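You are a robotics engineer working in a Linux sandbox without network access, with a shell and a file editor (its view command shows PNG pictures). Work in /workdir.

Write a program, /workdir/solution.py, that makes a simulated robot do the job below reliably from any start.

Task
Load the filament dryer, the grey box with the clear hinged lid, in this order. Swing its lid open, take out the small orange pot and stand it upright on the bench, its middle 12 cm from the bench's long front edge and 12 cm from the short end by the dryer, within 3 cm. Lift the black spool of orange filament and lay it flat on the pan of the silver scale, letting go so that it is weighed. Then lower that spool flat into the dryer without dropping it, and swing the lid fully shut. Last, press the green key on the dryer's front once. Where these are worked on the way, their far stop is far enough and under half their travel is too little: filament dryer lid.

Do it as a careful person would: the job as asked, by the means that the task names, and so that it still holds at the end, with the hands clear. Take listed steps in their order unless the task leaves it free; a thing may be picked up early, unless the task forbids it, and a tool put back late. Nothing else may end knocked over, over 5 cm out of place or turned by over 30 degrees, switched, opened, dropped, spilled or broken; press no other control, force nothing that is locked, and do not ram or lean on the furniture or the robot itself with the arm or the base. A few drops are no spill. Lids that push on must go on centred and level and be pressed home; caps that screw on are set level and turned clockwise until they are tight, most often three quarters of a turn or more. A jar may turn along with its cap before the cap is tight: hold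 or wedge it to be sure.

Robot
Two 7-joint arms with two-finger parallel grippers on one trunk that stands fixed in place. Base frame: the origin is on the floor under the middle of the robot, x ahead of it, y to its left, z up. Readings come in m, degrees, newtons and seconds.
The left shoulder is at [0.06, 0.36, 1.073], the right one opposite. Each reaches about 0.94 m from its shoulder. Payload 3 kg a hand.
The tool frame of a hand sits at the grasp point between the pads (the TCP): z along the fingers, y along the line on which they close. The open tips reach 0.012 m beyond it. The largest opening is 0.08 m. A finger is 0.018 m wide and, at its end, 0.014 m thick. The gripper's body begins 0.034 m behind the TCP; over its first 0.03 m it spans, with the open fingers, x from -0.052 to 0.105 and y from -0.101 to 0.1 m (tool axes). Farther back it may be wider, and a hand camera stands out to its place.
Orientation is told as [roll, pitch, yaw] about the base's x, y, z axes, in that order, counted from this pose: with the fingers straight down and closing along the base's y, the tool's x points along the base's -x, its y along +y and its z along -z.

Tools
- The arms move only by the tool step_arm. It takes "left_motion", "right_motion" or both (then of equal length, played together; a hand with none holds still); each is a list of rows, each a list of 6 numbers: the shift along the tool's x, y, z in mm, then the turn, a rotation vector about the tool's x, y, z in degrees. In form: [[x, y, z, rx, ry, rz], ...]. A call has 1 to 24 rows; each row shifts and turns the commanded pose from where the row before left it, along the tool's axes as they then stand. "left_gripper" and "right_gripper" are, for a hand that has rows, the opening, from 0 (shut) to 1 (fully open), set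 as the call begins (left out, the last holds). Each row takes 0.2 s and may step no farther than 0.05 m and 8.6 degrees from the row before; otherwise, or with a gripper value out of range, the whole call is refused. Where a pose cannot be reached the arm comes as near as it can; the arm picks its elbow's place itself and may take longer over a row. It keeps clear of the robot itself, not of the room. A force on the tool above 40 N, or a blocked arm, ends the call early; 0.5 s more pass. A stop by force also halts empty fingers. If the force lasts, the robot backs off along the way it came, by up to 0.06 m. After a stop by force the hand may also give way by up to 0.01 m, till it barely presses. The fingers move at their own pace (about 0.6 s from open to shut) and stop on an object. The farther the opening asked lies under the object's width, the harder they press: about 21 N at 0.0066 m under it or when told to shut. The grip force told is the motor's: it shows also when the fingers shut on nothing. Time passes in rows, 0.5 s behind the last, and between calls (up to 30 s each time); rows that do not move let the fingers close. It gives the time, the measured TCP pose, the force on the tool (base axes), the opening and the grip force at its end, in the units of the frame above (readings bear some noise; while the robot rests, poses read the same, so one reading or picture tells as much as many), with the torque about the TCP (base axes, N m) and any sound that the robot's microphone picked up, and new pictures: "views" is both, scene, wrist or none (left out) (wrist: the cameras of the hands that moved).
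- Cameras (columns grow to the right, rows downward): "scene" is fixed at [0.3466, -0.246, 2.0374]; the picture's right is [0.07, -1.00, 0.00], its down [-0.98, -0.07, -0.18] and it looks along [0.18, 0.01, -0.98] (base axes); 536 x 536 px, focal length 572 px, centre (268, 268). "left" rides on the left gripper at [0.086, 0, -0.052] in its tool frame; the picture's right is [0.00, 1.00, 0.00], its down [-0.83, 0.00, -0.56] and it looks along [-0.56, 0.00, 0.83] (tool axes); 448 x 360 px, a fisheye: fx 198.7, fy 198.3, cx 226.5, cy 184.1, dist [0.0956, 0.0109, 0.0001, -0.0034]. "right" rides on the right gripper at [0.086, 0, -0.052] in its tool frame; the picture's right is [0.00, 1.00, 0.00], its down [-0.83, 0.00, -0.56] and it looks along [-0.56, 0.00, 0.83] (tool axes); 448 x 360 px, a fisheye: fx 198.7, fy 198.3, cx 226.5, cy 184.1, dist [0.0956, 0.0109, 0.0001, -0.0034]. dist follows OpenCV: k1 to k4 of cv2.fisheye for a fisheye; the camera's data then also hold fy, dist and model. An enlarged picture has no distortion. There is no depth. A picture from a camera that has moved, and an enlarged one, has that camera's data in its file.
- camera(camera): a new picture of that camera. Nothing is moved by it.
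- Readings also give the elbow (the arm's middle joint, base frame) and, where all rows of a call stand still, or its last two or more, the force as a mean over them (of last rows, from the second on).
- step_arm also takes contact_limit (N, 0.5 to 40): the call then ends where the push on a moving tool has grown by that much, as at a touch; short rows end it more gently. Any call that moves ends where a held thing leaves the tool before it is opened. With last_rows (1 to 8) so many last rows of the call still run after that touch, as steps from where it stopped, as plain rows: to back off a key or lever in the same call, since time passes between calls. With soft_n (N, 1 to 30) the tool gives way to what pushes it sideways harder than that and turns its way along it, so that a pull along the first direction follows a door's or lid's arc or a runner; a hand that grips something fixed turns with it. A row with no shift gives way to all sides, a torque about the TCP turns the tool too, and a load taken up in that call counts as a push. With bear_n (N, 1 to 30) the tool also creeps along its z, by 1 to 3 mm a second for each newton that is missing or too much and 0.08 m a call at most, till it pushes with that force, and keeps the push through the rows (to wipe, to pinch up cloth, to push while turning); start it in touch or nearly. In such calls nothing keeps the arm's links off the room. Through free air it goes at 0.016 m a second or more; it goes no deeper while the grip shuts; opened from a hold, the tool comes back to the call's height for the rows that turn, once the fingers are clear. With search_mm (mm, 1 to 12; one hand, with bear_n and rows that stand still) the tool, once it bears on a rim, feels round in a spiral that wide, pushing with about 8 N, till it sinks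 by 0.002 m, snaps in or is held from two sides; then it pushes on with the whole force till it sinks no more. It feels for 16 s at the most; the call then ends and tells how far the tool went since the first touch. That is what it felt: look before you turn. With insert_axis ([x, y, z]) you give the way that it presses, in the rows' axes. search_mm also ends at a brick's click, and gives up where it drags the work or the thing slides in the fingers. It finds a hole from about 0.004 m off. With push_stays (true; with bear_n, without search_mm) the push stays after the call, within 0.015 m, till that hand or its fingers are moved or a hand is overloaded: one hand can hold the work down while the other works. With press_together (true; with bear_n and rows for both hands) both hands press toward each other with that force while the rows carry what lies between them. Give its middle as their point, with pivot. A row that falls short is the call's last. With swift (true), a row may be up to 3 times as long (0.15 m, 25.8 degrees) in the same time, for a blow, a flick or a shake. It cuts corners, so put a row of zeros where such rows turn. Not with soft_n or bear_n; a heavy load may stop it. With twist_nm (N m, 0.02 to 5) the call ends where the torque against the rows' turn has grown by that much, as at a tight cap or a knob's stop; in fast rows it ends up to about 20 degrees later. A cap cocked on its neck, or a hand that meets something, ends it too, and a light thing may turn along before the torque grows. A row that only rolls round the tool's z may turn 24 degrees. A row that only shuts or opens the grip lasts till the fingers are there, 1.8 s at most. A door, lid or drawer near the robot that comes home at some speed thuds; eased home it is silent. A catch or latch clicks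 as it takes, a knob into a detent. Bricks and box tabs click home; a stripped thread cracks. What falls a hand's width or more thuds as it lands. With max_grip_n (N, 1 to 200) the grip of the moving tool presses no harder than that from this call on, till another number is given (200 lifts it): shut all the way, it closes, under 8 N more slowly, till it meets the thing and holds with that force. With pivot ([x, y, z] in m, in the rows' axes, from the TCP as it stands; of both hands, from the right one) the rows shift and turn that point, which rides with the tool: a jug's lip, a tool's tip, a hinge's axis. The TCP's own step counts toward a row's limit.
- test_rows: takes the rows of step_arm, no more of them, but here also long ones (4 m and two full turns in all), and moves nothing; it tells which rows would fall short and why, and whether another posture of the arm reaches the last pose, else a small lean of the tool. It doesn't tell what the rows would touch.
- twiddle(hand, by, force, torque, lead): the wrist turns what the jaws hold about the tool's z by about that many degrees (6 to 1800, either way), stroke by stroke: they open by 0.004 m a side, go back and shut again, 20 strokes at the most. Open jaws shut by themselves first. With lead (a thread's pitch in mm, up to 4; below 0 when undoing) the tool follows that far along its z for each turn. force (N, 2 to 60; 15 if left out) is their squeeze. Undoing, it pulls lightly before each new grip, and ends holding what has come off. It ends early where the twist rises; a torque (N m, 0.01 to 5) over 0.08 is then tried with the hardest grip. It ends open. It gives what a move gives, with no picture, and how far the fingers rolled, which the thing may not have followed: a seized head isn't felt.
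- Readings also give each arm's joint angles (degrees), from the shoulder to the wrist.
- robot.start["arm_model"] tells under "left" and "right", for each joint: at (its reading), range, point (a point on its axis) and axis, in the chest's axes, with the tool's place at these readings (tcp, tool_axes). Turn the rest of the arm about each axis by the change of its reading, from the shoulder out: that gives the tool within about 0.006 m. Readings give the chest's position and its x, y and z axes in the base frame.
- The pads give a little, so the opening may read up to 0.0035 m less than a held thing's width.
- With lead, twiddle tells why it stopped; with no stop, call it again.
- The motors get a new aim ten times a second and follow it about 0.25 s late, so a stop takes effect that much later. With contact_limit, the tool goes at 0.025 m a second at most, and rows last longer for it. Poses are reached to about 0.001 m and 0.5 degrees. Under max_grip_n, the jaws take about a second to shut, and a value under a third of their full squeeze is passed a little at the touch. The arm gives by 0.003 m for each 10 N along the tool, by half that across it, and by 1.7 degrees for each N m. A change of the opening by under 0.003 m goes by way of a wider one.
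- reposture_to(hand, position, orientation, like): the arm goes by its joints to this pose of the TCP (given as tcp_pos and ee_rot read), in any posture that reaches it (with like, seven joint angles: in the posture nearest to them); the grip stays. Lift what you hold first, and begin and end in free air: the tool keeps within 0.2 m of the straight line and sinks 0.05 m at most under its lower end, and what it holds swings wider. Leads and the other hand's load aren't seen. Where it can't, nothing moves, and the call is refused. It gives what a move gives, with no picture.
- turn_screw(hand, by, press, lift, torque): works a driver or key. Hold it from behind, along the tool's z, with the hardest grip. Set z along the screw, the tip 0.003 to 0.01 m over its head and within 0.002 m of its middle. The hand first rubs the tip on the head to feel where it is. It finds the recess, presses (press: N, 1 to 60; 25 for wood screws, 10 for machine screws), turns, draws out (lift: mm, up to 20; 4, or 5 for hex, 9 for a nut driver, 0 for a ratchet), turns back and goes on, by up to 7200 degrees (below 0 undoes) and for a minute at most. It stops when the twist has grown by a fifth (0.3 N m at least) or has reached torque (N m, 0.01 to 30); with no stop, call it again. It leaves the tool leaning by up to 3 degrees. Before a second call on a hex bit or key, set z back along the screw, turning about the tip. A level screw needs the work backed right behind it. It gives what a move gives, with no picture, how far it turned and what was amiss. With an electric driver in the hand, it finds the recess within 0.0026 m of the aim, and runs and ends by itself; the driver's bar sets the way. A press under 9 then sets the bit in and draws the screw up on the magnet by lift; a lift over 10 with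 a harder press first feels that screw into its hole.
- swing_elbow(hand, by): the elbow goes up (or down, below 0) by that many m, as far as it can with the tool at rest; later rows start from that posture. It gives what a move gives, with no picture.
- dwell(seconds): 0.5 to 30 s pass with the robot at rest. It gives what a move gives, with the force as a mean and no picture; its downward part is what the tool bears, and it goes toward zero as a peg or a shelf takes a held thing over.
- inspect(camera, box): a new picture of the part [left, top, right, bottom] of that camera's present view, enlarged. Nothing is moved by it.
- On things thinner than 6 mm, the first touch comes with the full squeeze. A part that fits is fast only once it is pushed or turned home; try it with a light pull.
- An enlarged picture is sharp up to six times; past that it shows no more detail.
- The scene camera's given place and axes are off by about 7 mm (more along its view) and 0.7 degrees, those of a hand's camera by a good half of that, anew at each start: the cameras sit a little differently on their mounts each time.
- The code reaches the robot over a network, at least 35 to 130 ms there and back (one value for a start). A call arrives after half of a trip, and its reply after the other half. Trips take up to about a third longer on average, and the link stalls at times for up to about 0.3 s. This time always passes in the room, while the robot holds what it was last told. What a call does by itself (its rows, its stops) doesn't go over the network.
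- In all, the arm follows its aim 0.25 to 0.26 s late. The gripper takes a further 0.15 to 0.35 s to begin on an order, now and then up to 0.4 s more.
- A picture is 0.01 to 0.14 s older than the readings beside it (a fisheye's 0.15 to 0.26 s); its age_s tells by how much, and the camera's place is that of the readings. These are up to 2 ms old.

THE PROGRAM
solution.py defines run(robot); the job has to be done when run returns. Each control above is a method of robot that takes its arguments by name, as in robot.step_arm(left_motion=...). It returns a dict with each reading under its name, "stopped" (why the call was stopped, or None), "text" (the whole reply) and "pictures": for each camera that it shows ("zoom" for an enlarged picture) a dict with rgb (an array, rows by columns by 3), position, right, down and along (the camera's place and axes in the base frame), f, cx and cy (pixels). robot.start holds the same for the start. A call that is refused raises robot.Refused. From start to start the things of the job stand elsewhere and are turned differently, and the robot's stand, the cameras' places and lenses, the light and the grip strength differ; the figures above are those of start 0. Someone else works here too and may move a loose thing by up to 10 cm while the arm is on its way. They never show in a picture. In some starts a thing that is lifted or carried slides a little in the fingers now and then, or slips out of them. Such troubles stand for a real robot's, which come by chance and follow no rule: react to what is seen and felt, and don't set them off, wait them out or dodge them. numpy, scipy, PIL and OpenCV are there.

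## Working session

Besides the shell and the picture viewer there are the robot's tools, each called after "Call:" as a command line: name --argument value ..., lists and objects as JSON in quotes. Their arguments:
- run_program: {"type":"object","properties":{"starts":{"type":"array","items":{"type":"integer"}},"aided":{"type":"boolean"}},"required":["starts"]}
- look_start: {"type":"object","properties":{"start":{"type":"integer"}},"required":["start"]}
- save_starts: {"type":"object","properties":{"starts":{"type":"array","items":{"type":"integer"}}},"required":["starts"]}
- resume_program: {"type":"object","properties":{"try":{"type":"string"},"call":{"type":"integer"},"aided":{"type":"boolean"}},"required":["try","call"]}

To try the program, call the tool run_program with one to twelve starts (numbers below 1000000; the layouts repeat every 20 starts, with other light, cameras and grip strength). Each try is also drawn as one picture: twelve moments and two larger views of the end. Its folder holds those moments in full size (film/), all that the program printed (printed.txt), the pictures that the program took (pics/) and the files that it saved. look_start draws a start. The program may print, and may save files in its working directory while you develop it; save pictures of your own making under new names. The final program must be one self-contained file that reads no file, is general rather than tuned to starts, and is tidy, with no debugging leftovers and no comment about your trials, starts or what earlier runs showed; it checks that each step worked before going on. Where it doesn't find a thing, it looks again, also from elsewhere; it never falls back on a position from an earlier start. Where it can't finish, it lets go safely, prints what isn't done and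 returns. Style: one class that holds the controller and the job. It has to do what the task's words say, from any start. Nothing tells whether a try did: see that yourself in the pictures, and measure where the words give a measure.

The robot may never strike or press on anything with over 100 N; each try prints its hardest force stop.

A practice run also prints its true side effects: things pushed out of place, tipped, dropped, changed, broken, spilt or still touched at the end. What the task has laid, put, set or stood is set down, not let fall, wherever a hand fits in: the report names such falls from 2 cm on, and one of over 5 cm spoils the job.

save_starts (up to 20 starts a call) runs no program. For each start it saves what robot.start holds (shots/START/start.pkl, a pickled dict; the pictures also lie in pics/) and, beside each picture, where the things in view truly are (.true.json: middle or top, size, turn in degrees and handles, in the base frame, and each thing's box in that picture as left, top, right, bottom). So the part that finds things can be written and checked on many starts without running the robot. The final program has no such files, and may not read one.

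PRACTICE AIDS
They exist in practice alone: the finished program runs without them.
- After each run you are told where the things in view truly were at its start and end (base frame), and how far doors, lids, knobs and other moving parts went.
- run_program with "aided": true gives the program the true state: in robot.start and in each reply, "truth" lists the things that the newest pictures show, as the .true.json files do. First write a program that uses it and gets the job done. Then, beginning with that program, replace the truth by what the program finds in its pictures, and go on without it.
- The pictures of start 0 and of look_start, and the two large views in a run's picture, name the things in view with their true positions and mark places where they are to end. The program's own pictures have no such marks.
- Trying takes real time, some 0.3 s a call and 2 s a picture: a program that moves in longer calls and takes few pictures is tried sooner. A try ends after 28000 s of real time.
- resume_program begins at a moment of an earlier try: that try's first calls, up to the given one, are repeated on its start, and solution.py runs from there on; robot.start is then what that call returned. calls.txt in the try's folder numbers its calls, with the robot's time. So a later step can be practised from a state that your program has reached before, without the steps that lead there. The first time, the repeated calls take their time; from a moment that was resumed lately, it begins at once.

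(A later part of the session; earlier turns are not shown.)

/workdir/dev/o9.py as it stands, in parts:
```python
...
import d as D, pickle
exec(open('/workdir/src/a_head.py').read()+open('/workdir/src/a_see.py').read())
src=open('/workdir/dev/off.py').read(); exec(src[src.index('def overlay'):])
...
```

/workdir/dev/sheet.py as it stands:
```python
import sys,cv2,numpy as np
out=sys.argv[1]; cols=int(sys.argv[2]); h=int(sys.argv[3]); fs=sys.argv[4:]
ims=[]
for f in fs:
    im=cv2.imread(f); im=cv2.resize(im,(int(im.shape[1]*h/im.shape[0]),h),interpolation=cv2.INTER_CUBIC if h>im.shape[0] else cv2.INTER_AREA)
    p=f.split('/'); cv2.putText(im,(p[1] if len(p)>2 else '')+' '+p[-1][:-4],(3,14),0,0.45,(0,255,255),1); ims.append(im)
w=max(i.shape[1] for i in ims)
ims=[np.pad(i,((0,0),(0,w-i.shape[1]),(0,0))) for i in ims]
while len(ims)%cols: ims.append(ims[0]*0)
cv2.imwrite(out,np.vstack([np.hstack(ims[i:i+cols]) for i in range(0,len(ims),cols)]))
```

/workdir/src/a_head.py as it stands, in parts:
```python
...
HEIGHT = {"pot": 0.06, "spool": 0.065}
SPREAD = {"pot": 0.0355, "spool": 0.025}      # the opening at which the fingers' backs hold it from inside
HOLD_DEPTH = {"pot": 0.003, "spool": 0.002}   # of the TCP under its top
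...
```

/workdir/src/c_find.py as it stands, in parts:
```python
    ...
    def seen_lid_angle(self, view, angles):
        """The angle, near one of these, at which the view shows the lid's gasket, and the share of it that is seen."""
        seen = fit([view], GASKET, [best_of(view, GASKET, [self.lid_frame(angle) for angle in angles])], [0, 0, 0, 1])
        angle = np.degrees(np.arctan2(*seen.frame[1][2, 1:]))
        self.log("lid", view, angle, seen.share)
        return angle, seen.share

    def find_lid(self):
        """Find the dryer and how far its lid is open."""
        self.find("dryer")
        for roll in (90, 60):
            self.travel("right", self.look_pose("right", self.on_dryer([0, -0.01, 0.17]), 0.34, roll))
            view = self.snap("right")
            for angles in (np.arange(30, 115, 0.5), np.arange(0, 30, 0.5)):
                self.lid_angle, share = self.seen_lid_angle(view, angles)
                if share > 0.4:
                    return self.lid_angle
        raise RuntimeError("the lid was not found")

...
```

```bash
cd /workdir; cat src/d_job.py; cat src/z_log.py; cat dev/build.sh dev/lg.sh
```

```text
    # ------------------------------------------------------------------ the lid

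    def on_dryer(self, point):
        return point_of(self.frames["dryer"], point)

    def lid_frame(self, angle):
        return self.on_dryer(HINGE), self.frames["dryer"][1] @ turn(X, angle)

    def prop_pose(self, angle, x, y, z, pitch, roll, opening):
        """The lower fingertip at a point of the lid's frame, pitched toward the lid's underside.

        Rolled by 90 degrees the lower finger is the left one, and the other passes beside the lid."""
        lid = self.lid_frame(angle)
        axes = lid[1] @ turn(X, -pitch) @ tool_axes(-Y, X) @ turn(UP, roll)
        return point_of(lid, [x, y, z]) + axes @ [0, opening / 2, -TIP], axes

    def hook_pose(self, angle, y, z, pitch):
        """The upper fingertip at a point of the lid's frame under the middle of the handle."""
        return self.prop_pose(angle, 0, y, z, pitch, 0, -HOOK_OPENING)

    def lid_path(self):
        """The way from before the shut lid to the upright one, as pairs of an opening and a pose.

        The upper finger lifts the handle, the lower one takes over under the lid's edge and pushes it up."""
        def prop(opening, keys, counts):
            return [(opening, self.prop_pose(*key, opening)) for key in between(keys, counts)]

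        hook = between([(0, 0.227, 0.017, -45), (3, 0.226, 0.022, -44), (12, 0.221, 0.0235, -35),
                        (38, 0.216, 0.0245, 3)], [9, 5, 10])
        return ([(HOOK_OPENING, self.hook_pose(*key)) for key in [BEFORE_HANDLE, *hook]]
                + prop(0.013, [(33, 0, 0.216, 0.007, 0, 0), (33, 0, 0.223, 0.008, 10, 0),
                               (33, 0, 0.224, 0.011, 22, 0)], [3, 3])
                + prop(0.02, [(33, 0, 0.225, 0.011, 22, 0), (33, 0, 0.226, 0.0105, 33, 0)], [3])
                + prop(0.05, [(30, 0, 0.218, 0.0105, 30, 0), (34, -0.01, 0.229, 0.0105, 41, 0),
                              (40, -0.1, 0.229, 0.0105, 41, 0), (40, -0.1, 0.222, 0.003, 33, 90),
                              (55, -0.1, 0.21, 0.005, 48, 90), (70, -0.1, 0.19, 0.008, 66, 90),
                              (LID_UPRIGHT, -0.1, 0.18, 0.01, 82, 90)], [2, 4, 14, 5, 5, 5]))

    def follow_lid(self, path):
        """Follow a lid path as far as it goes. Tells how many of its poses were reached."""
        reached = 0
        for opening, stretch in itertools.groupby(path, key=lambda pair: pair[0]):
            poses = [pose for _, pose in stretch]
            if abs(self.opening("right") - opening) > 0.003:
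                self.set_fingers("right", opening)
            undone = self.feel_along("right", poses)
            reached += len(poses) - undone
            if undone:
                break
        return reached

    def lid_is_open(self):
        return self.find_lid() > 75

    def lid_is_shut(self):
        return self.find_lid() < 4

    def open_lid(self):
        if self.lid_angle > 4:
            self.shut_lid()
        path = self.lid_path()
        self.travel("right", self.hook_pose(*ABOVE_HANDLE), HOOK_OPENING)
        self.settle("right")
        self.move("right", path[0][1], contact_limit=4)
        self.settle("right")
        reached = self.follow_lid(path)
        if reached < len(path):
            self.follow_lid(path[reached::-1])
            raise RuntimeError("the hand was caught while it lifted the lid")
        self.back_off("right", 0.07)
        self.lid_posture = self.now["right_joint angles"]

    def shut_lid(self):
        """Pull the lid forward by its skirt till it leans on a finger, then let it down the way it came up."""
        def at_skirt(z, opening=0.04):
            return self.prop_pose(self.lid_angle, LID_SKIRT + opening / 2, 0.18, z, 86, 90, opening)

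        self.reposture("right", at_skirt(-0.22), self.lid_posture)
        self.move("right", at_skirt(-0.07), opening=0.04, rest=2)
        angle, share = self.seen_lid_angle(self.snap("right"), self.lid_angle + np.arange(-10, 10, 0.5))
        if share > 0.3:
            self.lid_angle = angle
        self.move("right", at_skirt(-0.02))
        self.settle("right")
        self.try_move("right", at_skirt(0.009), contact_limit=3)
        if not 0.001 < self.set_fingers("right", 0, force=5) < 0.01:
            self.set_fingers("right", 0.04)
            raise RuntimeError("the fingers missed the lid's skirt")
        (hinge, lid), (position, axes) = self.lid_frame(0), self.aim["right"]
        swings = [turn(lid[:, 0], -angle) for angle in np.linspace(0, self.lid_angle - 55, 12)[1:]]
        self.feel_along("right", [(hinge + swing @ (position - hinge), swing @ axes) for swing in swings])
        path = self.lid_path()[::-1]
        reached = 10 + self.follow_lid(path[10:])
        if reached < len(path):
            self.follow_lid(path[reached::-1])
            raise RuntimeError("the hand was caught while it let the lid down")
        self.move("right", self.hook_pose(*ABOVE_HANDLE))

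    # ------------------------------------------------------------------ carrying

    def hold_pose(self, hand, name, foot, roll, lean):
        """The fingertips just inside the pot or the spool's bore; lean turns the upright tool about its own axes."""
        position = foot + UP * (HEIGHT[name] - HOLD_DEPTH[name])
        return position, self.upright_axes(hand, position, roll) @ lean

    def has_room(self, hand, pose):
        """Whether the arm reaches the pose and a little above, its gripper clear of the bench, box and lid."""
        if min(self.spare_reach(hand, *shifted(pose, rise * UP)) for rise in (0, 0.09)) < 0.006:
            return False
        body = pose[0] + GRIPPER_BODY @ pose[1].T
        x, y, z = within(self.frames["dryer"], body).T
        if not self.in_well(pose[0]):
            return z.min() > 0.04
        beyond = np.maximum(abs(x), abs(y)) - WELL_HALF
        floor = np.select([beyond < -0.005, beyond < 0.04], [WELL_FLOOR + 0.01, WELL_RIM + 0.003], WELL_RIM + 0.025)
        return (z > floor).all() and within(self.lid_frame(self.lid_angle), body)[:, 2].max() < -0.01

    def plan_carry(self, name, goal, hands):
        """A hand, the least lean and the rolls with which there is room at the thing and at its goal."""
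        if name == "spool":
            leans = [(forward, 0) for forward in range(0, 35, 2)]
        else:
            leans = sorted(itertools.product(range(-42, 43, 3), (0, -8, 8, -16, 16)),
                           key=lambda lean: abs(lean[0] - 6) + 2 * abs(lean[1]))
        rolls = sorted(range(-60, 206, 5), key=lambda roll: abs(roll - 130))
        for (forward, sideways), hand in itertools.product(leans, hands):
            lean = turn(Y, forward) @ turn(X, sideways)
            pick, place = (next((roll for roll in rolls
                                 if self.has_room(hand, self.hold_pose(hand, name, foot, roll, lean))), None)
                           for foot in (self.frames[name][0], goal))
            if None not in (pick, place):
                self.log("plan", None, (hand, forward, sideways, pick, place), 0)
                return hand, lean, pick, place
        raise RuntimeError(f"the {name} cannot be carried to its place within the arms' reach")

    def holds(self, hand, name):
        return abs(self.opening(hand) - SPREAD[name]) < 0.004

    def pick_up(self, name, goal):
        """Hold the thing from inside with spread fingers. Gives the plan for carrying it."""
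        for _ in range(3):
            expected = self.frames[name][0]
            hand, lean, pick, place = self.plan_carry(name, goal, ["right"] if name == "pot" else ["right", "left"])
            self.travel(hand, shifted(self.hold_pose(hand, name, expected, pick, lean), 0.035 * UP), 0)
            if not self.recognise(name, self.snap(hand)):
                self.find(name)
            elif np.linalg.norm(self.frames[name][0] - expected) < 0.008:
                break
        else:
            raise RuntimeError(f"the {name} is not where it was seen")
        grasp = self.hold_pose(hand, name, self.seat(name), pick, lean)
        self.move(hand, shifted(grasp, 0.025 * UP))
        self.settle(hand)
        self.move(hand, grasp, stride=0.004, contact_limit=4)
        self.set_fingers(hand, SPREAD[name] + (0.009 if name == "pot" else 0.02))
        if not self.holds(hand, name):
            self.set_fingers(hand, 0)
            raise RuntimeError(f"the fingers did not get hold of the {name}")
        return hand, lean, pick, place

    def seat(self, name):
        """Where the thing stands: on the ground under it, unless it was seen well off that."""
        seen = self.frames[name][0]
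        return self.ground(seen) if abs(self.ground(seen) - seen)[2] < 0.007 else seen

    def way_out(self, foot):
        """Places for the foot of a carried thing from above where it stands to the open bench."""
        low = level(foot) + UP * (self.bench_z + CARRY_HEIGHT)
        x, y, _ = within(self.frames["dryer"], foot)
        if max(abs(x), abs(y)) > 0.24:
            return [low]
        return [self.on_dryer(point) for point in ([x, y, WELL_RIM + 0.02], [x / 2, 0.2, WELL_RIM + 0.02],
                                                   [x / 2, 0.28, CARRY_HEIGHT + 0.03])]

    def carry(self, name, goal):
        """Set the thing down at the goal. If something is in the way, it is put back."""
        hand, lean, pick, place = self.pick_up(name, goal)
        out, back = self.way_out(self.frames[name][0]), self.way_out(goal)[::-1]
        stops = [(foot, pick) for foot in out] + [((out[-1] + back[0]) / 2, (pick + place) / 2)]
        route = [self.hold_pose(hand, name, *stop, lean) for stop in stops + [(foot, place) for foot in back]]
        start, end = self.aim[hand], self.hold_pose(hand, name, goal, place, lean)
        try:
            self.move(hand, route[0], stride=0.012)
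            self.move(hand, *route[1:], stride=0.025, spin=5)
            self.settle(hand)
            self.move(hand, shifted(end, 0.018 * UP), contact_limit=4)
        except RuntimeError:
            end = start
            if self.holds(hand, name):
                nearest = min(range(len(route)), key=lambda i: np.linalg.norm(route[i][0] - self.aim[hand][0]))
                self.try_move(hand, *route[nearest::-1], stride=0.02, spin=5)
            raise
        finally:
            self.let_go(hand, name, end[0][2])

    def let_go(self, hand, name, height):
        """Lower what the hand holds till it stands, which should be with the TCP at that height, and free it."""
        if self.holds(hand, name):
            below = level(self.aim[hand][0]) + (height - 0.012) * UP, self.aim[hand][1]
            self.try_move(hand, below, stride=0.003, contact_limit=5 if name == "spool" else 2.5)
        self.frames[name] = self.ground(self.aim[hand][0]), np.eye(3)
        self.set_fingers(hand, 0)
        self.try_move(hand, shifted(self.aim[hand], 0.035 * UP), stride=0.012)

    def stands_at(self, name, goal, tolerance):
        self.find(name)
        off = self.frames[name][0] - goal
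        return np.linalg.norm(level(off)) < tolerance and abs(off[2]) < 0.008

    # ------------------------------------------------------------------ the pot and the spool

    def pot_goal(self):
        return point_of(self.frames["bench corner"], [POT_FROM_EDGES, POT_FROM_EDGES, 0])

    def pan(self):
        """The middle of the pan, a little away from the scale's key."""
        return point_of(self.frames["scale"], [0.002, -0.005, PAN_HEIGHT])

    def pot_stands(self):
        return self.stands_at("pot", self.pot_goal(), 0.015)

    def spool_is_on_scale(self):
        return self.stands_at("spool", self.pan(), 0.015)

    def spool_is_in_dryer(self):
        return self.stands_at("spool", self.on_dryer(WELL_FLOOR * UP), 0.02)

    def stand_pot(self):
        self.carry("pot", self.pot_goal())

    def weigh_spool(self):
        self.carry("spool", self.pan())
        self.now = self.robot.dwell(seconds=2)

    def load_spool(self):
        self.carry("spool", self.on_dryer(WELL_FLOOR * UP))

    # ------------------------------------------------------------------ the key

    def key_pose(self, rise):
        """The tip's edge of one finger above the key, the hand leaning away from the box."""
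        left, front, _ = self.frames["dryer"][1].T
        axes = turn(left, -40) @ tool_axes(-UP, front)
        return self.on_dryer(KEY + [0.005 + KEY_OPENING / 2, 0, rise]) - axes @ [0.009, 0, TIP], axes

    def dryer_is_on(self):
        """Whether the key has clicked or the display has changed since it was first read."""
        self.travel("right", self.key_pose(0.05), KEY_OPENING)
        grid = DISPLAY + np.arange(-42, 43)[None, :, None] * 0.001 * X + np.arange(-11, 12)[:, None, None] * 0.001 * Y
        origin, axes = self.frames["dryer"]
        display = np.nan_to_num(shades(self.snap("right"), origin + grid @ axes.T)[..., 0]).astype("f")
        if self.idle_display is None:
            self.idle_display = display[3:-3, 3:-3]
        likeness = cv2.matchTemplate(display, self.idle_display, cv2.TM_CCOEFF_NORMED).max()
        self.log("display", None, likeness, self.key_clicked)
        return self.key_clicked or likeness < 0.78

    def press_key(self):
        self.settle("right")
        self.move("right", self.key_pose(0.005), contact_limit=4)
        down = self.aim["right"][1].T @ -UP
        self.play("right", [self.aim["right"]] * 7, bear_n=6, insert_axis=down.tolist())
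        self.key_clicked = "click" in self.now["text"]
        self.aim["right"] = self.pose("right")
        self.move("right", self.key_pose(0.05), stride=0.03)

    # ------------------------------------------------------------------ the job

    def achieve(self, is_done, act, prepare):
        """Act till a look shows that it is done. Tells whether it is."""
        for attempt in range(ATTEMPTS + 1):
            try:
                if attempt == 0:
                    prepare()
                if is_done():
                    return True
                if attempt < ATTEMPTS:
                    act()
            except (RuntimeError, self.robot.Refused) as trouble:
                print(f"Trouble: {trouble}.")
                self.get_clear()
        return False

    def get_clear(self):
        for hand in set(self.aim) - self.parked:
            self.aim[hand] = self.pose(hand)
            self.try_move(hand, shifted(self.aim[hand], -0.04 * self.aim[hand][1][:, 2]), contact_limit=15)

    def run(self):
        self.look_round()
        job = [("open the lid", self.lid_is_open, self.open_lid, lambda: None),
               ("stand the pot on the bench", self.pot_stands, self.stand_pot, lambda: self.find("bench corner")),
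               ("weigh the spool", self.spool_is_on_scale, self.weigh_spool, lambda: self.find("scale")),
               ("put the spool in the dryer", self.spool_is_in_dryer, self.load_spool, lambda: self.find("dryer")),
               ("shut the lid", self.lid_is_shut, self.shut_lid, lambda: None),
               ("keep the pot in its place", self.pot_stands, self.stand_pot, lambda: None),
               ("press the key", self.dryer_is_on, self.press_key, lambda: None)]
        while job and self.achieve(*job[0][1:]):
            job.pop(0)
        for hand in self.aim:
            self.park(hand)
        print("Not done: " + "; ".join(step[0] for step in job) if job else "The dryer is loaded and switched on.")

    def log(self, *args):
        pass


def run(robot):
    DryerLoader(robot).run()


import sys as _sys, json as _json
class _Spy:
    def __init__(s, r): s.r = r; s.start = r.start; s.Refused = r.Refused; s.n = 0; s.f = open('log.txt', 'w'); s.truth = []
    def __getattr__(s, name):
        fn = getattr(s.r, name)
        def call(**kw):
            out = fn(**kw); s.n += 1
            f = _sys._getframe(1); st = []
            while f and f.f_code.co_name != '<module>': st.append(f.f_code.co_name); f = f.f_back
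            st = [x for x in st[::-1] if x not in ('run', 'play', 'try_move', 'move', '_run_code', '_run_module_as_main', 'achieve', '<lambda>')]
            line = f"{s.n} {'>'.join(st)} {name}"
            if 'time_s' in out:
                hs = [h for h in ('left', 'right') if h + '_motion' in kw] or ['right']
                h = hs[-1]
                extra = [x[:170] for x in out['text'].split('\n') if not x.startswith(('time_s', 'left_', 'right_', 'chest', 'left joints', 'right joints'))]
                line += f" {h[0]} t={out['time_s']} p={out[h+'_tcp_pos']} F={out[h+'_ft_force']} T={out[h+'_torque']} w={out[h+'_opening']}/{out[h+'_finger_force']} q={[round(v) for v in out[h+'_joint angles']]} {extra or ''}"
            if out.get('pictures') and 'truth' in out:
                s.truth.append((s.n, st, out['truth'])); _json.dump(s.truth, open('truth.json', 'w'))
            s.f.write(line + '\n'); s.f.flush()
            return out
        return call
_TN = {'dryer': 'filament dryer well', 'dryer*': 'filament dryer well', 'scale': 'kitchen scale pan', 'spool': 'part-used orange filament spool', 'pot': 'printed desiccant pot', 'lid': 'filament dryer lid'}
def _log(self, name, view, frame, share):
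    s = self.robot; T = {t['name']: t for t in s.truth[-1][2]} if s.truth else {}; t = T.get(_TN.get(name))
    if isinstance(frame, tuple) and len(frame) == 2:
        txt = f"{np.round(frame[0], 4).tolist()} yaw {bearing(frame[1][:, 0]):.2f}"
        if t:
            c = np.array(t.get('centre', t.get('top')), float); c[2] = t['foot_top_z'][0] if name in HEIGHT else 0.76
            txt += f" err {np.round((frame[0] - c) * 1000, 1).tolist()} tilt {t.get('tilt')}"
    else: txt = f"{frame} true {t and t.get('now')}"
    s.f.write(f"    # {name} {txt} share {share:.2f}\n"); s.f.flush()
DryerLoader.log = _log
def run(robot):
    DryerLoader(_Spy(robot)).run()
cd /workdir/src; cat a_head.py a_see.py b_ctrl.py c_find.py d_job.py z_log.py "$@" > ../solution.py; python3 -m py_compile ../solution.py
#!/bin/bash
sed 's/ T=\[[^]]*\]//; s/ step_arm / /; s/>travel>/>/; s/stands_at>//' /workdir/runs/$1/log.txt | cut -c1-${2:-230}
```

```bash
cd /workdir; python3 - <<'E'
import re
p='src/a_head.py'; s=open(p).read()
s=s.replace('SPREAD = {"pot": 0.0355, "spool": 0.025} ','SPREAD = {"pot": 0.033, "spool": 0.025}  ')
open(p,'w').write(s)
p='src/c_find.py'; s=open(p).read()
s=s.replace('''            for angles in (np.arange(30, 115, 0.5), np.arange(0, 30, 0.5)):
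                self.lid_angle, share = self.seen_lid_angle(view, angles)
                if share > 0.4:
''','''            for angles, enough in ((np.arange(30, 115, 0.5), 0.45), (np.arange(0, 30, 0.5), 0.25)):
                self.lid_angle, share = self.seen_lid_angle(view, angles)
                if share > enough:
''')
open(p,'w').write(s)
p='src/d_job.py'; s=open(p).read()
s=s.replace('(0.009 if name == "pot" else 0.02)','(0.0115 if name == "pot" else 0.02)')
open(p,'w').write(s)
E
bash dev/build.sh
```

```text
(no output)
```

Call:
run_program --starts '[14,19,9,13,3,5]' --aided true

```text
start 14: the program ran to its end; ended at 382 s after 145 calls; force stops 0; side effects: none; picture: runs/035_start14/film.png
truly, at the start (base frame, m): filament dryer lid middle [0.901, -0.434, 0.879], turned to -0.0 degrees (shut 0.0, open 100.0); printed desiccant pot middle [0.877, -0.41, 0.824], turned -135.0 degrees; bench front strip top [1.004, 0.552, 0.76], turned -135.0 degrees; part-used orange filament spool middle [0.758, 0.337, 0.792], turned -112.0 degrees; kitchen scale pan top [0.819, -0.041, 0.778], turned -135.0 degrees; filament dryer well top [0.905, -0.438, 0.794], turned -135.0 degrees
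truly, at the end (base frame, m): filament dryer lid middle [0.995, -0.528, 1.0], turned to 83.8 degrees (shut 0.0, open 100.0); printed desiccant pot middle [0.915, -0.499, 0.824], turned -136.0 degrees; bench front strip top [1.004, 0.552, 0.76], turned -135.0 degrees; part-used orange filament spool middle [0.758, 0.337, 0.792], turned -112.0 degrees; kitchen scale pan top [0.819, -0.041, 0.778], turned -135.0 degrees; filament dryer well top [0.905, -0.438, 0.794], turned -135.0 degrees; filament dryer key middle [0.752, -0.387, 0.823], slid to -0.0 (shut 0.0, open 0.003); cleaning cloth middle [0.587, -0.212, 0.763], its own corners [[0.58, -0.104, 0.761], [0.575, -0.109, 0.763], [0.579, -0.111, 0.764], [0.583, -0.111, 0.766]], 27% lying open; marker pen cap middle [0.703, -0.329, 0.769], turned 51.0 degrees
truly, parts that move: filament dryer lid turns from 0 (shut) to 100 (open) degrees: -0 at the start, -0 to 83.8 on the way, 83.8 at the end; filament dryer key slides from 0 (shut) to 3 (open) mm: -0 at the start, -0 to -0 on the way, -0 at the end
Trouble: the pot is not where it was seen.
Trouble: the pot is not where it was seen.
Trouble: the pot is not where it was seen.
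Trouble: the pot is not where it was seen.
Trouble: the pot is not where it was seen.
Not done: stand the pot on the bench; weigh the spool; put the spool in the dryer; shut the lid; keep the pot in its place; press the key

start 19: the program ran to its end; ended at 348 s after 143 calls; force stops 0; side effects: none; picture: runs/035_start19/film.png
truly, at the start (base frame, m): filament dryer lid middle [0.901, -0.434, 0.879], turned to -0.0 degrees (shut 0.0, open 100.0); printed desiccant pot middle [0.877, -0.41, 0.824], turned -135.0 degrees; bench front strip top [1.004, 0.552, 0.76], turned -135.0 degrees; part-used orange filament spool middle [0.74, 0.267, 0.792], turned -141.0 degrees; kitchen scale pan top [0.819, -0.041, 0.778], turned -135.0 degrees; filament dryer well top [0.905, -0.438, 0.794], turned -135.0 degrees
truly, at the end (base frame, m): filament dryer lid middle [0.901, -0.434, 0.879], turned to -0.0 degrees (shut 0.0, open 100.0); printed desiccant pot middle [0.411, -0.029, 0.79], turned -118.0 degrees; bench front strip top [1.004, 0.552, 0.76], turned -135.0 degrees; part-used orange filament spool middle [0.907, -0.439, 0.826], turned 151.0 degrees; kitchen scale pan top [0.819, -0.041, 0.778], turned -135.0 degrees; filament dryer well top [0.905, -0.438, 0.794], turned -135.0 degrees; filament dryer key middle [0.752, -0.387, 0.823], slid to -0.0 (shut 0.0, open 0.003); cleaning cloth middle [0.587, -0.212, 0.763], its own corners [[0.58, -0.104, 0.761], [0.575, -0.109, 0.763], [0.579, -0.111, 0.764], [0.583, -0.111, 0.766]], 27% lying open; marker pen cap middle [0.703, -0.329, 0.769], turned 51.0 degrees
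truly, parts that move: filament dryer lid turns from 0 (shut) to 100 (open) degrees: -0 at the start, -0 to 84.8 on the way, -0 at the end; kitchen scale tare button slides from 0 (shut) to 2 (open) mm: -0 at the start, -0 to -0 on the way, -0 at the end; filament dryer key slides from 0 (shut) to 3 (open) mm: -0 at the start, -0 to 3 on the way, -0 at the end
The dryer is loaded and switched on.

start 9: the program ran to its end; ended at 382 s after 165 calls; force stops 0; side effects: none; picture: runs/035_start9/film.png
truly, at the start (base frame, m): filament dryer lid middle [0.901, -0.505, 0.879], turned to -0.0 degrees (shut 0.0, open 100.0); printed desiccant pot middle [0.877, -0.481, 0.824], turned -135.0 degrees; bench front strip top [1.004, 0.481, 0.76], turned -135.0 degrees; part-used orange filament spool middle [0.705, 0.214, 0.792], turned -162.0 degrees; kitchen scale pan top [0.819, -0.112, 0.778], turned -135.0 degrees; filament dryer well top [0.905, -0.509, 0.794], turned -135.0 degrees; filament dryer key middle [0.752, -0.457, 0.823], slid to -0.0 (shut 0.0, open 0.003)
truly, at the end (base frame, m): filament dryer lid middle [0.901, -0.505, 0.879], turned to -0.0 degrees (shut 0.0, open 100.0); printed desiccant pot middle [0.414, -0.1, 0.79], turned -110.0 degrees; bench front strip top [1.004, 0.481, 0.76], turned -135.0 degrees; part-used orange filament spool middle [0.906, -0.511, 0.826], turned 146.0 degrees; kitchen scale pan top [0.819, -0.112, 0.778], turned -135.0 degrees; filament dryer well top [0.905, -0.509, 0.794], turned -135.0 degrees; filament dryer key middle [0.752, -0.457, 0.823], slid to -0.0 (shut 0.0, open 0.003); cleaning cloth middle [0.587, -0.283, 0.763], its own corners [[0.58, -0.175, 0.761], [0.575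, -0.179, 0.763], [0.579, -0.181, 0.764], [0.583, -0.182, 0.766]], 27% lying open; marker pen cap middle [0.703, -0.4, 0.769], turned 51.0 degrees
truly, parts that move: filament dryer lid turns from 0 (shut) to 100 (open) degrees: -0 at the start, -0 to 84.3 on the way, -0 at the end; filament dryer key slides from 0 (shut) to 3 (open) mm: -0 at the start, -0 to 3 on the way, -0 at the end; kitchen scale tare button slides from 0 (shut) to 2 (open) mm: -0 at the start, -0 to -0 on the way, -0 at the end
The dryer is loaded and switched on.

start 13: the program ran to its end; ended at 429 s after 198 calls; force stops 0; side effects: none; picture: runs/035_start13/film.png
truly, at the start (base frame, m): filament dryer lid middle [0.901, -0.434, 0.879], turned to -0.0 degrees (shut 0.0, open 100.0); printed desiccant pot middle [0.877, -0.41, 0.824], turned -135.0 degrees; bench front strip top [1.004, 0.552, 0.76], turned -135.0 degrees; part-used orange filament spool middle [0.604, 0.195, 0.792], turned 139.0 degrees; kitchen scale pan top [0.819, -0.041, 0.778], turned -135.0 degrees; filament dryer well top [0.905, -0.438, 0.794], turned -135.0 degrees; filament dryer key middle [0.752, -0.387, 0.823], slid to -0.0 (shut 0.0, open 0.003)
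truly, at the end (base frame, m): filament dryer lid middle [0.901, -0.434, 0.879], turned to -0.0 degrees (shut 0.0, open 100.0); printed desiccant pot middle [0.414, -0.028, 0.79], turned -119.0 degrees; bench front strip top [1.004, 0.552, 0.76], turned -135.0 degrees; part-used orange filament spool middle [0.908, -0.436, 0.826], turned 163.0 degrees; kitchen scale pan top [0.819, -0.041, 0.778], turned -135.0 degrees; filament dryer well top [0.905, -0.438, 0.794], turned -135.0 degrees; filament dryer key middle [0.752, -0.387, 0.823], slid to -0.0 (shut 0.0, open 0.003); cleaning cloth middle [0.587, -0.212, 0.763], its own corners [[0.58, -0.104, 0.761], [0.575, -0.109, 0.763], [0.579, -0.111, 0.764], [0.583, -0.111, 0.766]], 27% lying open; marker pen cap middle [0.703, -0.329, 0.769], turned 51.0 degrees
truly, parts that move: filament dryer lid turns from 0 (shut) to 100 (open) degrees: -0 at the start, -0 to 84.5 on the way, -0 at the end; filament dryer key slides from 0 (shut) to 3 (open) mm: -0 at the start, -0 to 3 on the way, -0 at the end; kitchen scale tare button slides from 0 (shut) to 2 (open) mm: -0 at the start, -0 to -0 on the way, -0 at the end
Trouble: the pot is not where it was seen.
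Trouble: the pot is not where it was seen.
Trouble: the pot is not where it was seen.
The dryer is loaded and switched on.

start 3: the program ran to its end; ended at 406 s after 179 calls; force stops 0; side effects: none; picture: runs/035_start3/film.png
truly, at the start (base frame, m): filament dryer lid middle [0.901, -0.434, 0.879], turned to -0.0 degrees (shut 0.0, open 100.0); printed desiccant pot middle [0.877, -0.41, 0.824], turned -135.0 degrees; bench front strip top [1.004, 0.552, 0.76], turned -135.0 degrees; part-used orange filament spool middle [0.667, 0.3, 0.792], turned -45.0 degrees; kitchen scale pan top [0.819, -0.041, 0.778], turned -135.0 degrees; filament dryer well top [0.905, -0.438, 0.794], turned -135.0 degrees
truly, at the end (base frame, m): filament dryer lid middle [0.901, -0.434, 0.879], turned to -0.0 degrees (shut 0.0, open 100.0); printed desiccant pot middle [0.411, -0.027, 0.79], turned -118.0 degrees; bench front strip top [1.004, 0.552, 0.76], turned -135.0 degrees; part-used orange filament spool middle [0.906, -0.439, 0.826], turned -115.0 degrees; kitchen scale pan top [0.819, -0.041, 0.778], turned -135.0 degrees; filament dryer well top [0.905, -0.438, 0.794], turned -135.0 degrees; filament dryer key middle [0.752, -0.387, 0.823], slid to -0.0 (shut 0.0, open 0.003); cleaning cloth middle [0.587, -0.212, 0.763], its own corners [[0.58, -0.104, 0.761], [0.575, -0.109, 0.763], [0.579, -0.111, 0.764], [0.583, -0.111, 0.766]], 27% lying open; marker pen cap middle [0.703, -0.329, 0.769], turned 51.0 degrees
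truly, parts that move: filament dryer lid turns from 0 (shut) to 100 (open) degrees: -0 at the start, -0 to 84.3 on the way, -0 at the end; filament dryer key slides from 0 (shut) to 3 (open) mm: -0 at the start, -0 to 3 on the way, -0 at the end; kitchen scale tare button slides from 0 (shut) to 2 (open) mm: -0 at the start, -0 to -0 on the way, -0 at the end
Trouble: the pot is not where it was seen.
Trouble: the pot is not where it was seen.
The dryer is loaded and switched on.

start 5: the program ran to its end; ended at 352 s after 148 calls; force stops 0; side effects: none; picture: runs/035_start5/film.png
truly, at the start (base frame, m): filament dryer lid middle [0.901, -0.434, 0.879], turned to -0.0 degrees (shut 0.0, open 100.0); printed desiccant pot middle [0.877, -0.41, 0.824], turned -135.0 degrees; bench front strip top [1.004, 0.552, 0.76], turned -135.0 degrees; part-used orange filament spool middle [0.708, 0.274, 0.792], turned -173.0 degrees; kitchen scale pan top [0.819, -0.041, 0.778], turned -135.0 degrees; filament dryer well top [0.905, -0.438, 0.794], turned -135.0 degrees; filament dryer key middle [0.752, -0.387, 0.823], slid to -0.0 (shut 0.0, open 0.003)
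truly, at the end (base frame, m): filament dryer lid middle [0.901, -0.434, 0.879], turned to -0.0 degrees (shut 0.0, open 100.0); printed desiccant pot middle [0.412, -0.029, 0.79], turned -113.0 degrees; bench front strip top [1.004, 0.552, 0.76], turned -135.0 degrees; part-used orange filament spool middle [0.906, -0.437, 0.826], turned 118.0 degrees; kitchen scale pan top [0.819, -0.041, 0.778], turned -135.0 degrees; filament dryer well top [0.905, -0.438, 0.794], turned -135.0 degrees; filament dryer key middle [0.752, -0.387, 0.823], slid to -0.0 (shut 0.0, open 0.003); cleaning cloth middle [0.587, -0.212, 0.763], its own corners [[0.58, -0.104, 0.761], [0.575, -0.109, 0.763], [0.579, -0.111, 0.764], [0.583, -0.111, 0.766]], 27% lying open; marker pen cap middle [0.703, -0.329, 0.769], turned 51.0 degrees
truly, parts that move: filament dryer lid turns from 0 (shut) to 100 (open) degrees: -0 at the start, -0 to 84.5 on the way, -0 at the end; filament dryer key slides from 0 (shut) to 3 (open) mm: -0 at the start, -0 to 3 on the way, -0 at the end; kitchen scale tare button slides from 0 (shut) to 2 (open) mm: -0 at the start, -0 to -0 on the way, -0 at the end
The dryer is loaded and switched on.
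```

```bash
cd /workdir; dev/lg.sh 035_start14 200 | sed -n 45,130p; dev/lg.sh 035_start13 200 | grep -A1 -B1 '# pot' | head -80
```

```text
33 lid_is_open>find_lid>glide r t=105.9 p=[0.791, -0.3678, 1.1595] F=[0.5, 0.1, -0.4] w=0.0796/0.0 q=[23, 20, -23, 90, -22, 49, -59] 
34 lid_is_open>find_lid>snap camera
    # lid 84.03534861981224 true 83.8 share 0.76
35 find>glide r t=111.5 p=[0.3995, -0.0096, 1.0521] F=[-0.2, -0.1, -0.1] w=0.0796/0.1 q=[49, -9, 0, 132, -11, 57, -142] 
36 find>glide r t=112.9 p=[0.3827, 0.0049, 1.0463] F=[0.5, 0.1, -0.1] w=0.0796/0.0 q=[50, -9, 1, 132, -10, 56, -146] 
37 find>zoom inspect
    # bench corner [0.2409, -0.0276, 0.76] yaw -44.91 share 0.79
38 pot_stands>find>glide r t=117.9 p=[0.7999, -0.4015, 0.9891] F=[-0.5, -0.2, 0.6] w=0.0796/0.1 q=[15, 28, -20, 107, -14, 12, -134] 
39 pot_stands>find>zoom inspect
    # pot [0.9142, -0.4983, 0.794] yaw 0.00 err [-0.8, 0.7, -0.0] tilt 0 share 1.00
    # plan ('right', -24, 0, -15, 130) true None share 0.00
40 stand_pot>carry>pick_up>glide r t=124.1 p=[0.815, -0.4221, 0.9816] F=[-0.1, -1.0, -0.5] w=0.0001/28.5 q=[33, 41, -44, 94, 30, 33, -14] 
41 stand_pot>carry>pick_up>glide r t=126.7 p=[0.911, -0.4977, 0.887] F=[-0.7, -0.4, -0.2] w=0.0001/28.7 q=[10, 70, -37, 52, 35, 44, 5] 
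42 stand_pot>carry>pick_up>snap camera
    # pot [0.9173, -0.4996, 0.794] yaw 0.00 err [2.3, -0.6, -0.0] tilt 0 share 0.66
43 stand_pot>carry>pick_up>find>glide r t=132.3 p=[0.805, -0.4364, 0.988] F=[-0.3, 0.1, -0.6] w=0.0798/0.1 q=[19, 32, -26, 103, 2, 16, -107] 
44 stand_pot>carry>pick_up>find>glide r t=134.7 p=[0.8126, -0.4516, 0.9906] F=[-0.6, 0.1, -0.4] w=0.0798/0.1 q=[10, 31, -19, 102, -12, 13, -136] 
45 stand_pot>carry>pick_up>find>zoom inspect
    # pot [0.9141, -0.4976, 0.794] yaw 0.00 err [-0.9, 1.4, -0.0] tilt 0 share 1.00
    # plan ('right', -24, 0, -15, 130) true None share 0.00
46 stand_pot>carry>pick_up>glide r t=140.3 p=[0.8156, -0.4261, 0.9803] F=[-0.1, -0.3, 0.2] w=0.0/27.5 q=[33, 42, -44, 93, 30, 33, -14] 
47 stand_pot>carry>pick_up>glide r t=142.7 p=[0.9111, -0.4968, 0.8856] F=[0.5, 0.0, 0.7] w=0.0/27.1 q=[11, 70, -38, 51, 37, 45, 5] 
48 stand_pot>carry>pick_up>snap camera
    # pot [0.9179, -0.5024, 0.794] yaw 0.00 err [2.9, -3.4, -0.0] tilt 0 share 0.55
49 stand_pot>carry>pick_up>find>glide r t=148.2 p=[0.8042, -0.4368, 0.9871] F=[0.3, 0.0, -0.1] w=0.0798/0.0 q=[18, 31, -26, 104, 0, 16, -105] 
50 stand_pot>carry>pick_up>find>glide r t=150.6 p=[0.8115, -0.452, 0.9897] F=[0.3, -0.7, -0.4] w=0.0798/0.0 q=[10, 31, -19, 103, -11, 13, -136] 
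51 stand_pot>carry>pick_up>find>zoom inspect
    # pot [0.9142, -0.4979, 0.794] yaw 0.00 err [-0.8, 1.1, -0.0] tilt 0 share 1.00
    # plan ('right', -24, 0, -15, 130) true None share 0.00
52 stand_pot>carry>pick_up>glide r t=156.2 p=[0.8153, -0.4265, 0.98] F=[0.2, 0.1, -0.6] w=0.0/28.9 q=[33, 42, -44, 94, 30, 33, -15] 
53 stand_pot>carry>pick_up>glide r t=158.6 p=[0.9147, -0.4969, 0.8847] F=[0.2, 0.3, 0.0] w=0.0/28.4 q=[10, 72, -39, 49, 37, 46, 6] 
54 stand_pot>carry>pick_up>snap camera
    # pot [0.9173, -0.5001, 0.794] yaw 0.00 err [2.3, -1.1, -0.0] tilt 0 share 0.70
55 stand_pot>carry>pick_up>find>glide r t=164.3 p=[0.8049, -0.4374, 0.9879] F=[-0.4, -1.1, 0.8] w=0.0802/0.1 q=[19, 32, -27, 103, 2, 16, -107] 
56 stand_pot>carry>pick_up>find>glide r t=166.7 p=[0.8123, -0.4516, 0.9908] F=[-0.1, 0.1, -0.2] w=0.0802/0.1 q=[11, 31, -20, 102, -11, 13, -136] 
57 stand_pot>carry>pick_up>find>zoom inspect
    # pot [0.9142, -0.4978, 0.794] yaw 0.00 err [-0.8, 1.2, -0.0] tilt 0 share 1.00
58 get_clear r t=169.0 p=[0.7899, -0.4419, 1.0219] F=[-0.5, -0.2, 0.0] w=0.0802/0.0 q=[14, 25, -22, 108, -14, 15, -134] 
59 pot_stands>find>glide r t=170.6 p=[0.8147, -0.452, 0.9889] F=[-0.4, 0.0, -0.7] w=0.0802/0.1 q=[9, 31, -18, 102, -12, 13, -136] 
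60 pot_stands>find>zoom inspect
    # pot [0.9141, -0.4977, 0.794] yaw 0.00 err [-0.9, 1.3, -0.0] tilt 0 share 1.00
    # plan ('right', -24, 0, -15, 130) true None share 0.00
61 stand_pot>carry>pick_up>glide r t=176.1 p=[0.8161, -0.4278, 0.98] F=[0.8, -0.6, -0.4] w=0.0002/28.4 q=[33, 42, -44, 93, 32, 33, -16] 
62 stand_pot>carry>pick_up>glide r t=178.5 p=[0.9159, -0.4977, 0.8842] F=[-0.3, 0.8, -0.1] w=0.0002/28.8 q=[9, 72, -38, 48, 36, 46, 6] 
63 stand_pot>carry>pick_up>snap camera
    # pot [0.918, -0.499, 0.794] yaw 0.00 err [3.0, 0.0, -0.0] tilt 0 share 0.50
64 stand_pot>carry>pick_up>find>glide r t=184.1 p=[0.8055, -0.4384, 0.9867] F=[0.2, -1.0, -0.1] w=0.0795/0.0 q=[18, 32, -26, 103, 3, 16, -108] 
65 stand_pot>carry>pick_up>find>glide r t=186.4 p=[0.8129, -0.4527, 0.9889] F=[-0.3, 0.7, 0.2] w=0.0795/0.2 q=[10, 31, -19, 102, -11, 13, -136] 
66 stand_pot>carry>pick_up>find>zoom inspect
    # pot [0.9141, -0.498, 0.794] yaw 0.00 err [-0.9, 1.0, -0.0] tilt 0 share 1.00
    # plan ('right', -24, 0, -15, 130) true None share 0.00
67 stand_pot>carry>pick_up>glide r t=192.2 p=[0.8168, -0.4277, 0.9798] F=[-0.1, 0.8, -0.4] w=0.0/28.6 q=[33, 42, -45, 93, 32, 33, -16] 
68 stand_pot>carry>pick_up>glide r t=194.6 p=[0.9133, -0.4967, 0.8847] F=[-0.4, 0.1, -0.3] w=0.0/29.1 q=[10, 71, -38, 50, 37, 45, 5] 
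69 stand_pot>carry>pick_up>snap camera
    # pot [0.9176, -0.4999, 0.794] yaw 0.00 err [2.6, -0.9, -0.0] tilt 0 share 0.54
70 stand_pot>carry>pick_up>find>glide r t=200.2 p=[0.8048, -0.4385, 0.9861] F=[-0.7, -0.1, 0.3] w=0.0793/0.2 q=[19, 32, -27, 103, 4, 16, -108] 
71 stand_pot>carry>pick_up>find>glide r t=202.5 p=[0.8135, -0.4542, 0.9886] F=[0.9, 0.5, 0.2] w=0.0793/0.1 q=[10, 31, -19, 102, -10, 12, -138] 
72 stand_pot>carry>pick_up>find>zoom inspect
    # pot [0.9141, -0.4979, 0.794] yaw 0.00 err [-0.9, 1.1, -0.0] tilt 0 share 1.00
    # plan ('right', -24, 0, -15, 130) true None share 0.00
73 stand_pot>carry>pick_up>glide r t=208.1 p=[0.8156, -0.4285, 0.9799] F=[-0.5, 0.0, -0.5] w=0.0/28.9 q=[32, 42, -44, 93, 31, 33, -16] 
74 stand_pot>carry>pick_up>glide r t=210.5 p=[0.9137, -0.4966, 0.8837] F=[0.2, -0.1, -0.6] w=0.0/29.0 q=[10, 71, -38, 49, 37, 46, 5] 
75 stand_pot>carry>pick_up>snap camera
    # pot [0.9176, -0.5002, 0.794] yaw 0.00 err [2.6, -1.2, -0.0] tilt 0 share 0.55
76 stand_pot>carry>pick_up>find>glide r t=216.1 p=[0.8056, -0.4388, 0.9863] F=[-0.1, 0.2, 0.7] w=0.0795/0.0 q=[18, 32, -26, 103, 3, 16, -108] 
77 stand_pot>carry>pick_up>find>glide r t=218.4 p=[0.8125, -0.4534, 0.9877] F=[-1.0, -0.4, 0.2] w=0.0795/0.1 q=[11, 32, -20, 103, -8, 12, -138] 
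78 stand_pot>carry>pick_up>find>zoom inspect
    # pot [0.9138, -0.4981, 0.794] yaw 0.00 err [-1.2, 0.9, -0.0] tilt 0 share 1.00
79 get_clear r t=220.8 p=[0.7906, -0.4441, 1.019] F=[0.0, -0.1, 0.4] w=0.0795/0.0 q=[14, 25, -23, 108, -11, 14, -137] 
80 pot_stands>find>glide r t=222.4 p=[0.813, -0.4541, 0.9906] F=[-0.6, 0.6, -0.5] w=0.0795/0.0 q=[11, 31, -20, 102, -9, 13, -138] 
81 pot_stands>find>zoom inspect
    # pot [0.914, -0.4979, 0.794] yaw 0.00 err [-1.0, 1.1, -0.0] tilt 0 share 1.00
    # plan ('right', -24, 0, -15, 130) true None share 0.00
82 stand_pot>carry>pick_up>glide r t=228.1 p=[0.8167, -0.428, 0.9828] F=[-0.6, 0.6, 0.0] w=0.0001/28.5 q=[33, 42, -44, 93, 31, 34, -16] 
83 stand_pot>carry>pick_up>glide r t=230.5 p=[0.9155, -0.4971, 0.887] F=[-0.8, -0.1, -0.2] w=0.0001/28.6 q=[10, 72, -39, 48, 37, 46, 6] 
84 stand_pot>carry>pick_up>snap camera
    # pot [0.9178, -0.4997, 0.794] yaw 0.00 err [2.8, -0.7, -0.0] tilt 0 share 0.48
85 stand_pot>carry>pick_up>find>glide r t=236.2 p=[0.8063, -0.438, 0.9883] F=[0.4, 0.0, 0.4] w=0.0801/0.1 q=[19, 32, -27, 103, 3, 16, -108] 
86 stand_pot>carry>pick_up>find>glide r t=238.5 p=[0.814, -0.4535, 0.9911] F=[-0.1, 0.5, -0.7] w=0.0801/0.1 q=[10, 31, -19, 102, -10, 14, -138] 
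87 stand_pot>carry>pick_up>find>zoom inspect
    # pot [0.9142, -0.4978, 0.794] yaw 0.00 err [-0.8, 1.2, -0.0] tilt 0 share 1.00
    # plan ('right', -24, 0, -15, 130) true None share 0.00
88 stand_pot>carry>pick_up>glide r t=244.1 p=[0.8173, -0.4285, 0.9823] F=[-0.3, -0.1, 0.3] w=0.0/28.7 q=[33, 42, -45, 93, 32, 34, -16] 
89 stand_pot>carry>pick_up>glide r t=246.5 p=[0.9143, -0.4968, 0.8861] F=[-1.2, 0.4, 0.6] w=0.0/28.0 q=[10, 71, -38, 49, 37, 46, 5] 
90 stand_pot>carry>pick_up>snap camera
    # pot [0.9174, -0.4996, 0.794] yaw 0.00 err [2.4, -0.6, -0.0] tilt 0 share 0.71
42 pot_stands>find>zoom inspect
    # pot [0.8762, -0.4087, 0.7943] yaw 0.00 err [-0.8, 1.3, 0.3] tilt 0 share 1.00
    # plan ('right', 6, 0, 160, 130) true None share 0.00
--
44 stand_pot>carry>pick_up>snap camera
    # pot [0.8871, -0.4176, 0.7943] yaw 0.00 err [10.1, -7.6, 0.3] tilt 0 share 0.47
45 stand_pot>carry>pick_up>find>glide r t=123.7 p=[0.7793, -0.3779, 0.9937] F=[1.3, 0.6, -0.7] w=0.0799/0.0 q=[12, 24, -15, 110, -17, 14, -134] 
46 stand_pot>carry>pick_up>find>zoom inspect
    # pot [0.8765, -0.4089, 0.7943] yaw 0.00 err [-0.5, 1.1, 0.3] tilt 0 share 1.00
    # plan ('right', 6, 0, 165, 130) true None share 0.00
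--
48 stand_pot>carry>pick_up>snap camera
    # pot [0.8916, -0.4219, 0.7943] yaw 0.00 err [14.6, -11.9, 0.3] tilt 0 share 0.53
49 stand_pot>carry>pick_up>find>glide r t=130.6 p=[0.7776, -0.3782, 0.9967] F=[-0.2, 0.2, 0.1] w=0.0792/0.0 q=[12, 24, -15, 110, -18, 15, -133] 
50 stand_pot>carry>pick_up>find>zoom inspect
    # pot [0.8765, -0.4093, 0.7943] yaw 0.00 err [-0.5, 0.7, 0.3] tilt 0 share 1.00
    # plan ('right', 6, 0, 165, 130) true None share 0.00
--
52 stand_pot>carry>pick_up>snap camera
    # pot [0.8754, -0.409, 0.7943] yaw 0.00 err [-1.6, 1.0, 0.3] tilt 0 share 0.66
53 stand_pot>carry>pick_up>find>glide r t=137.3 p=[0.7758, -0.3796, 0.9949] F=[-0.3, 0.3, 0.2] w=0.0795/0.0 q=[12, 24, -15, 111, -19, 14, -132] 
54 stand_pot>carry>pick_up>find>zoom inspect
    # pot [0.8766, -0.4093, 0.7943] yaw 0.00 err [-0.4, 0.7, 0.3] tilt 0 share 1.00
55 get_clear r t=139.6 p=[0.7547, -0.3712, 1.0293] F=[0.2, -0.5, -1.2] w=0.0795/0.0 q=[13, 17, -15, 115, -21, 17, -131] 
--
57 pot_stands>find>zoom inspect
    # pot [0.8762, -0.4092, 0.7943] yaw 0.00 err [-0.8, 0.8, 0.3] tilt 0 share 1.00
    # plan ('right', 6, 0, 160, 130) true None share 0.00
--
59 stand_pot>carry>pick_up>snap camera
    # pot [0.8757, -0.4086, 0.7943] yaw 0.00 err [-1.3, 1.4, 0.3] tilt 0 share 0.68
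60 stand_pot>carry>pick_up>find>glide r t=147.7 p=[0.782, -0.3739, 0.9953] F=[0.5, -0.6, -0.4] w=0.08/0.0 q=[11, 24, -14, 109, -19, 15, -132] 
61 stand_pot>carry>pick_up>find>zoom inspect
    # pot [0.8765, -0.4091, 0.7943] yaw 0.00 err [-0.5, 0.9, 0.3] tilt 0 share 1.00
    # plan ('right', 6, 0, 160, 130) true None share 0.00
--
63 stand_pot>carry>pick_up>snap camera
    # pot [0.8759, -0.4091, 0.7943] yaw 0.00 err [-1.1, 0.9, 0.3] tilt 0 share 0.69
64 stand_pot>carry>pick_up>find>glide r t=154.0 p=[0.7826, -0.3741, 0.9954] F=[0.0, 0.5, -0.6] w=0.0797/0.0 q=[12, 24, -14, 109, -19, 15, -132] 
65 stand_pot>carry>pick_up>find>zoom inspect
    # pot [0.8765, -0.4092, 0.7943] yaw 0.00 err [-0.5, 0.8, 0.3] tilt 0 share 1.00
    # plan ('right', 6, 0, 160, 130) true None share 0.00
--
67 stand_pot>carry>pick_up>snap camera
    # pot [0.8757, -0.4088, 0.7943] yaw 0.00 err [-1.3, 1.2, 0.3] tilt 0 share 0.66
68 stand_pot>carry>pick_up>find>glide r t=160.5 p=[0.7815, -0.3737, 0.9956] F=[0.4, 0.3, 0.3] w=0.0797/0.1 q=[11, 24, -14, 110, -20, 15, -131] 
69 stand_pot>carry>pick_up>find>zoom inspect
    # pot [0.8764, -0.409, 0.7943] yaw 0.00 err [-0.6, 1.0, 0.3] tilt 0 share 1.00
70 get_clear r t=162.8 p=[0.7607, -0.3658, 1.0283] F=[0.0, -0.4, 0.0] w=0.0797/0.2 q=[13, 18, -14, 113, -22, 18, -130] 
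--
72 pot_stands>find>zoom inspect
    # pot [0.8762, -0.409, 0.7943] yaw 0.00 err [-0.8, 1.0, 0.3] tilt 0 share 1.00
    # plan ('right', 6, 0, 160, 130) true None share 0.00
--
74 stand_pot>carry>pick_up>snap camera
    # pot [0.8755, -0.4089, 0.7943] yaw 0.00 err [-1.5, 1.1, 0.3] tilt 0 share 0.67
75 stand_pot>carry>pick_up>find>glide r t=170.7 p=[0.7787, -0.3754, 0.9952] F=[-0.3, 0.1, 0.9] w=0.0793/0.0 q=[10, 24, -13, 110, -21, 15, -131] 
76 stand_pot>carry>pick_up>find>zoom inspect
    # pot [0.8765, -0.409, 0.7943] yaw 0.00 err [-0.5, 1.0, 0.3] tilt 0 share 1.00
    # plan ('right', 6, 0, 160, 130) true None share 0.00
--
78 stand_pot>carry>pick_up>snap camera
    # pot [0.8876, -0.4179, 0.7943] yaw 0.00 err [10.6, -7.9, 0.3] tilt 0 share 0.44
79 stand_pot>carry>pick_up>find>glide r t=177.3 p=[0.7788, -0.3761, 0.9954] F=[1.0, 0.2, 0.3] w=0.0799/0.1 q=[10, 24, -13, 110, -20, 15, -131] 
80 stand_pot>carry>pick_up>find>zoom inspect
    # pot [0.8766, -0.4092, 0.7943] yaw 0.00 err [-0.4, 0.8, 0.3] tilt 0 share 1.00
    # plan ('right', 6, 0, 165, 130) true None share 0.00
--
82 stand_pot>carry>pick_up>snap camera
    # pot [0.8756, -0.409, 0.7943] yaw 0.00 err [-1.4, 1.0, 0.3] tilt 0 share 0.74
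83 stand_pot>carry>pick_up>find>glide r t=184.2 p=[0.778, -0.3771, 0.9962] F=[-0.2, -0.2, 1.0] w=0.0796/0.0 q=[10, 24, -12, 110, -20, 15, -131] 
84 stand_pot>carry>pick_up>find>zoom inspect
    # pot [0.8765, -0.4093, 0.7943] yaw 0.00 err [-0.5, 0.7, 0.3] tilt 0 share 1.00
85 get_clear r t=186.5 p=[0.757, -0.37, 1.0304] F=[0.2, 0.5, -0.1] w=0.0796/0.0 q=[11, 17, -12, 114, -22, 18, -131] 
--
87 pot_stands>find>zoom inspect
    # pot [0.8764, -0.4091, 0.7943] yaw 0.00 err [-0.6, 0.9, 0.3] tilt 0 share 1.00
    # plan ('right', 6, 0, 160, 130) true None share 0.00
--
89 stand_pot>carry>pick_up>snap camera
```

```bash
cd /workdir; ls runs/035_start14/pics | head -30; python3 dev/sheet.py /tmp/s.png 3 500 runs/035_start14/pics/042_right.png runs/035_start14/pics/039_zoom*.png runs/035_start13/pics/044_right.png runs/035_start13/pics/052_right.png runs/035_start13/pics/042_zoom*.png runs/035_start13/pics/048_right.png
```

```text
000_left.json
000_left.png
000_right.json
000_right.png
000_scene.json
000_scene.png
004_left.json
004_left.png
008_right.json
008_right.png
011_right.json
011_right.png
014_zoom.json
014_zoom.png
017_zoom.json
017_zoom.png
019_zoom.json
019_zoom.png
022_right.json
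022_right.png
045_zoom.json
045_zoom.png
047_right.json
047_right.png
051_zoom.json
051_zoom.png
054_zoom.json
054_zoom.png
058_right.json
058_right.png[ WARN:0@0.008] global loadsave.cpp:275 findDecoder imread_('runs/035_start14/pics/042_right.png'): can't open/read file: check file path/integrity
Traceback (most recent call last):
  File "/workdir/dev/sheet.py", line 5, in <module>
    im=cv2.imread(f); im=cv2.resize(im,(int(im.shape[1]*h/im.shape[0]),h),interpolation=cv2.INTER_CUBIC if h>im.shape[0] else cv2.INTER_AREA)
                                            ^^^^^^^^
AttributeError: 'NoneType' object has no attribute 'shape'
```

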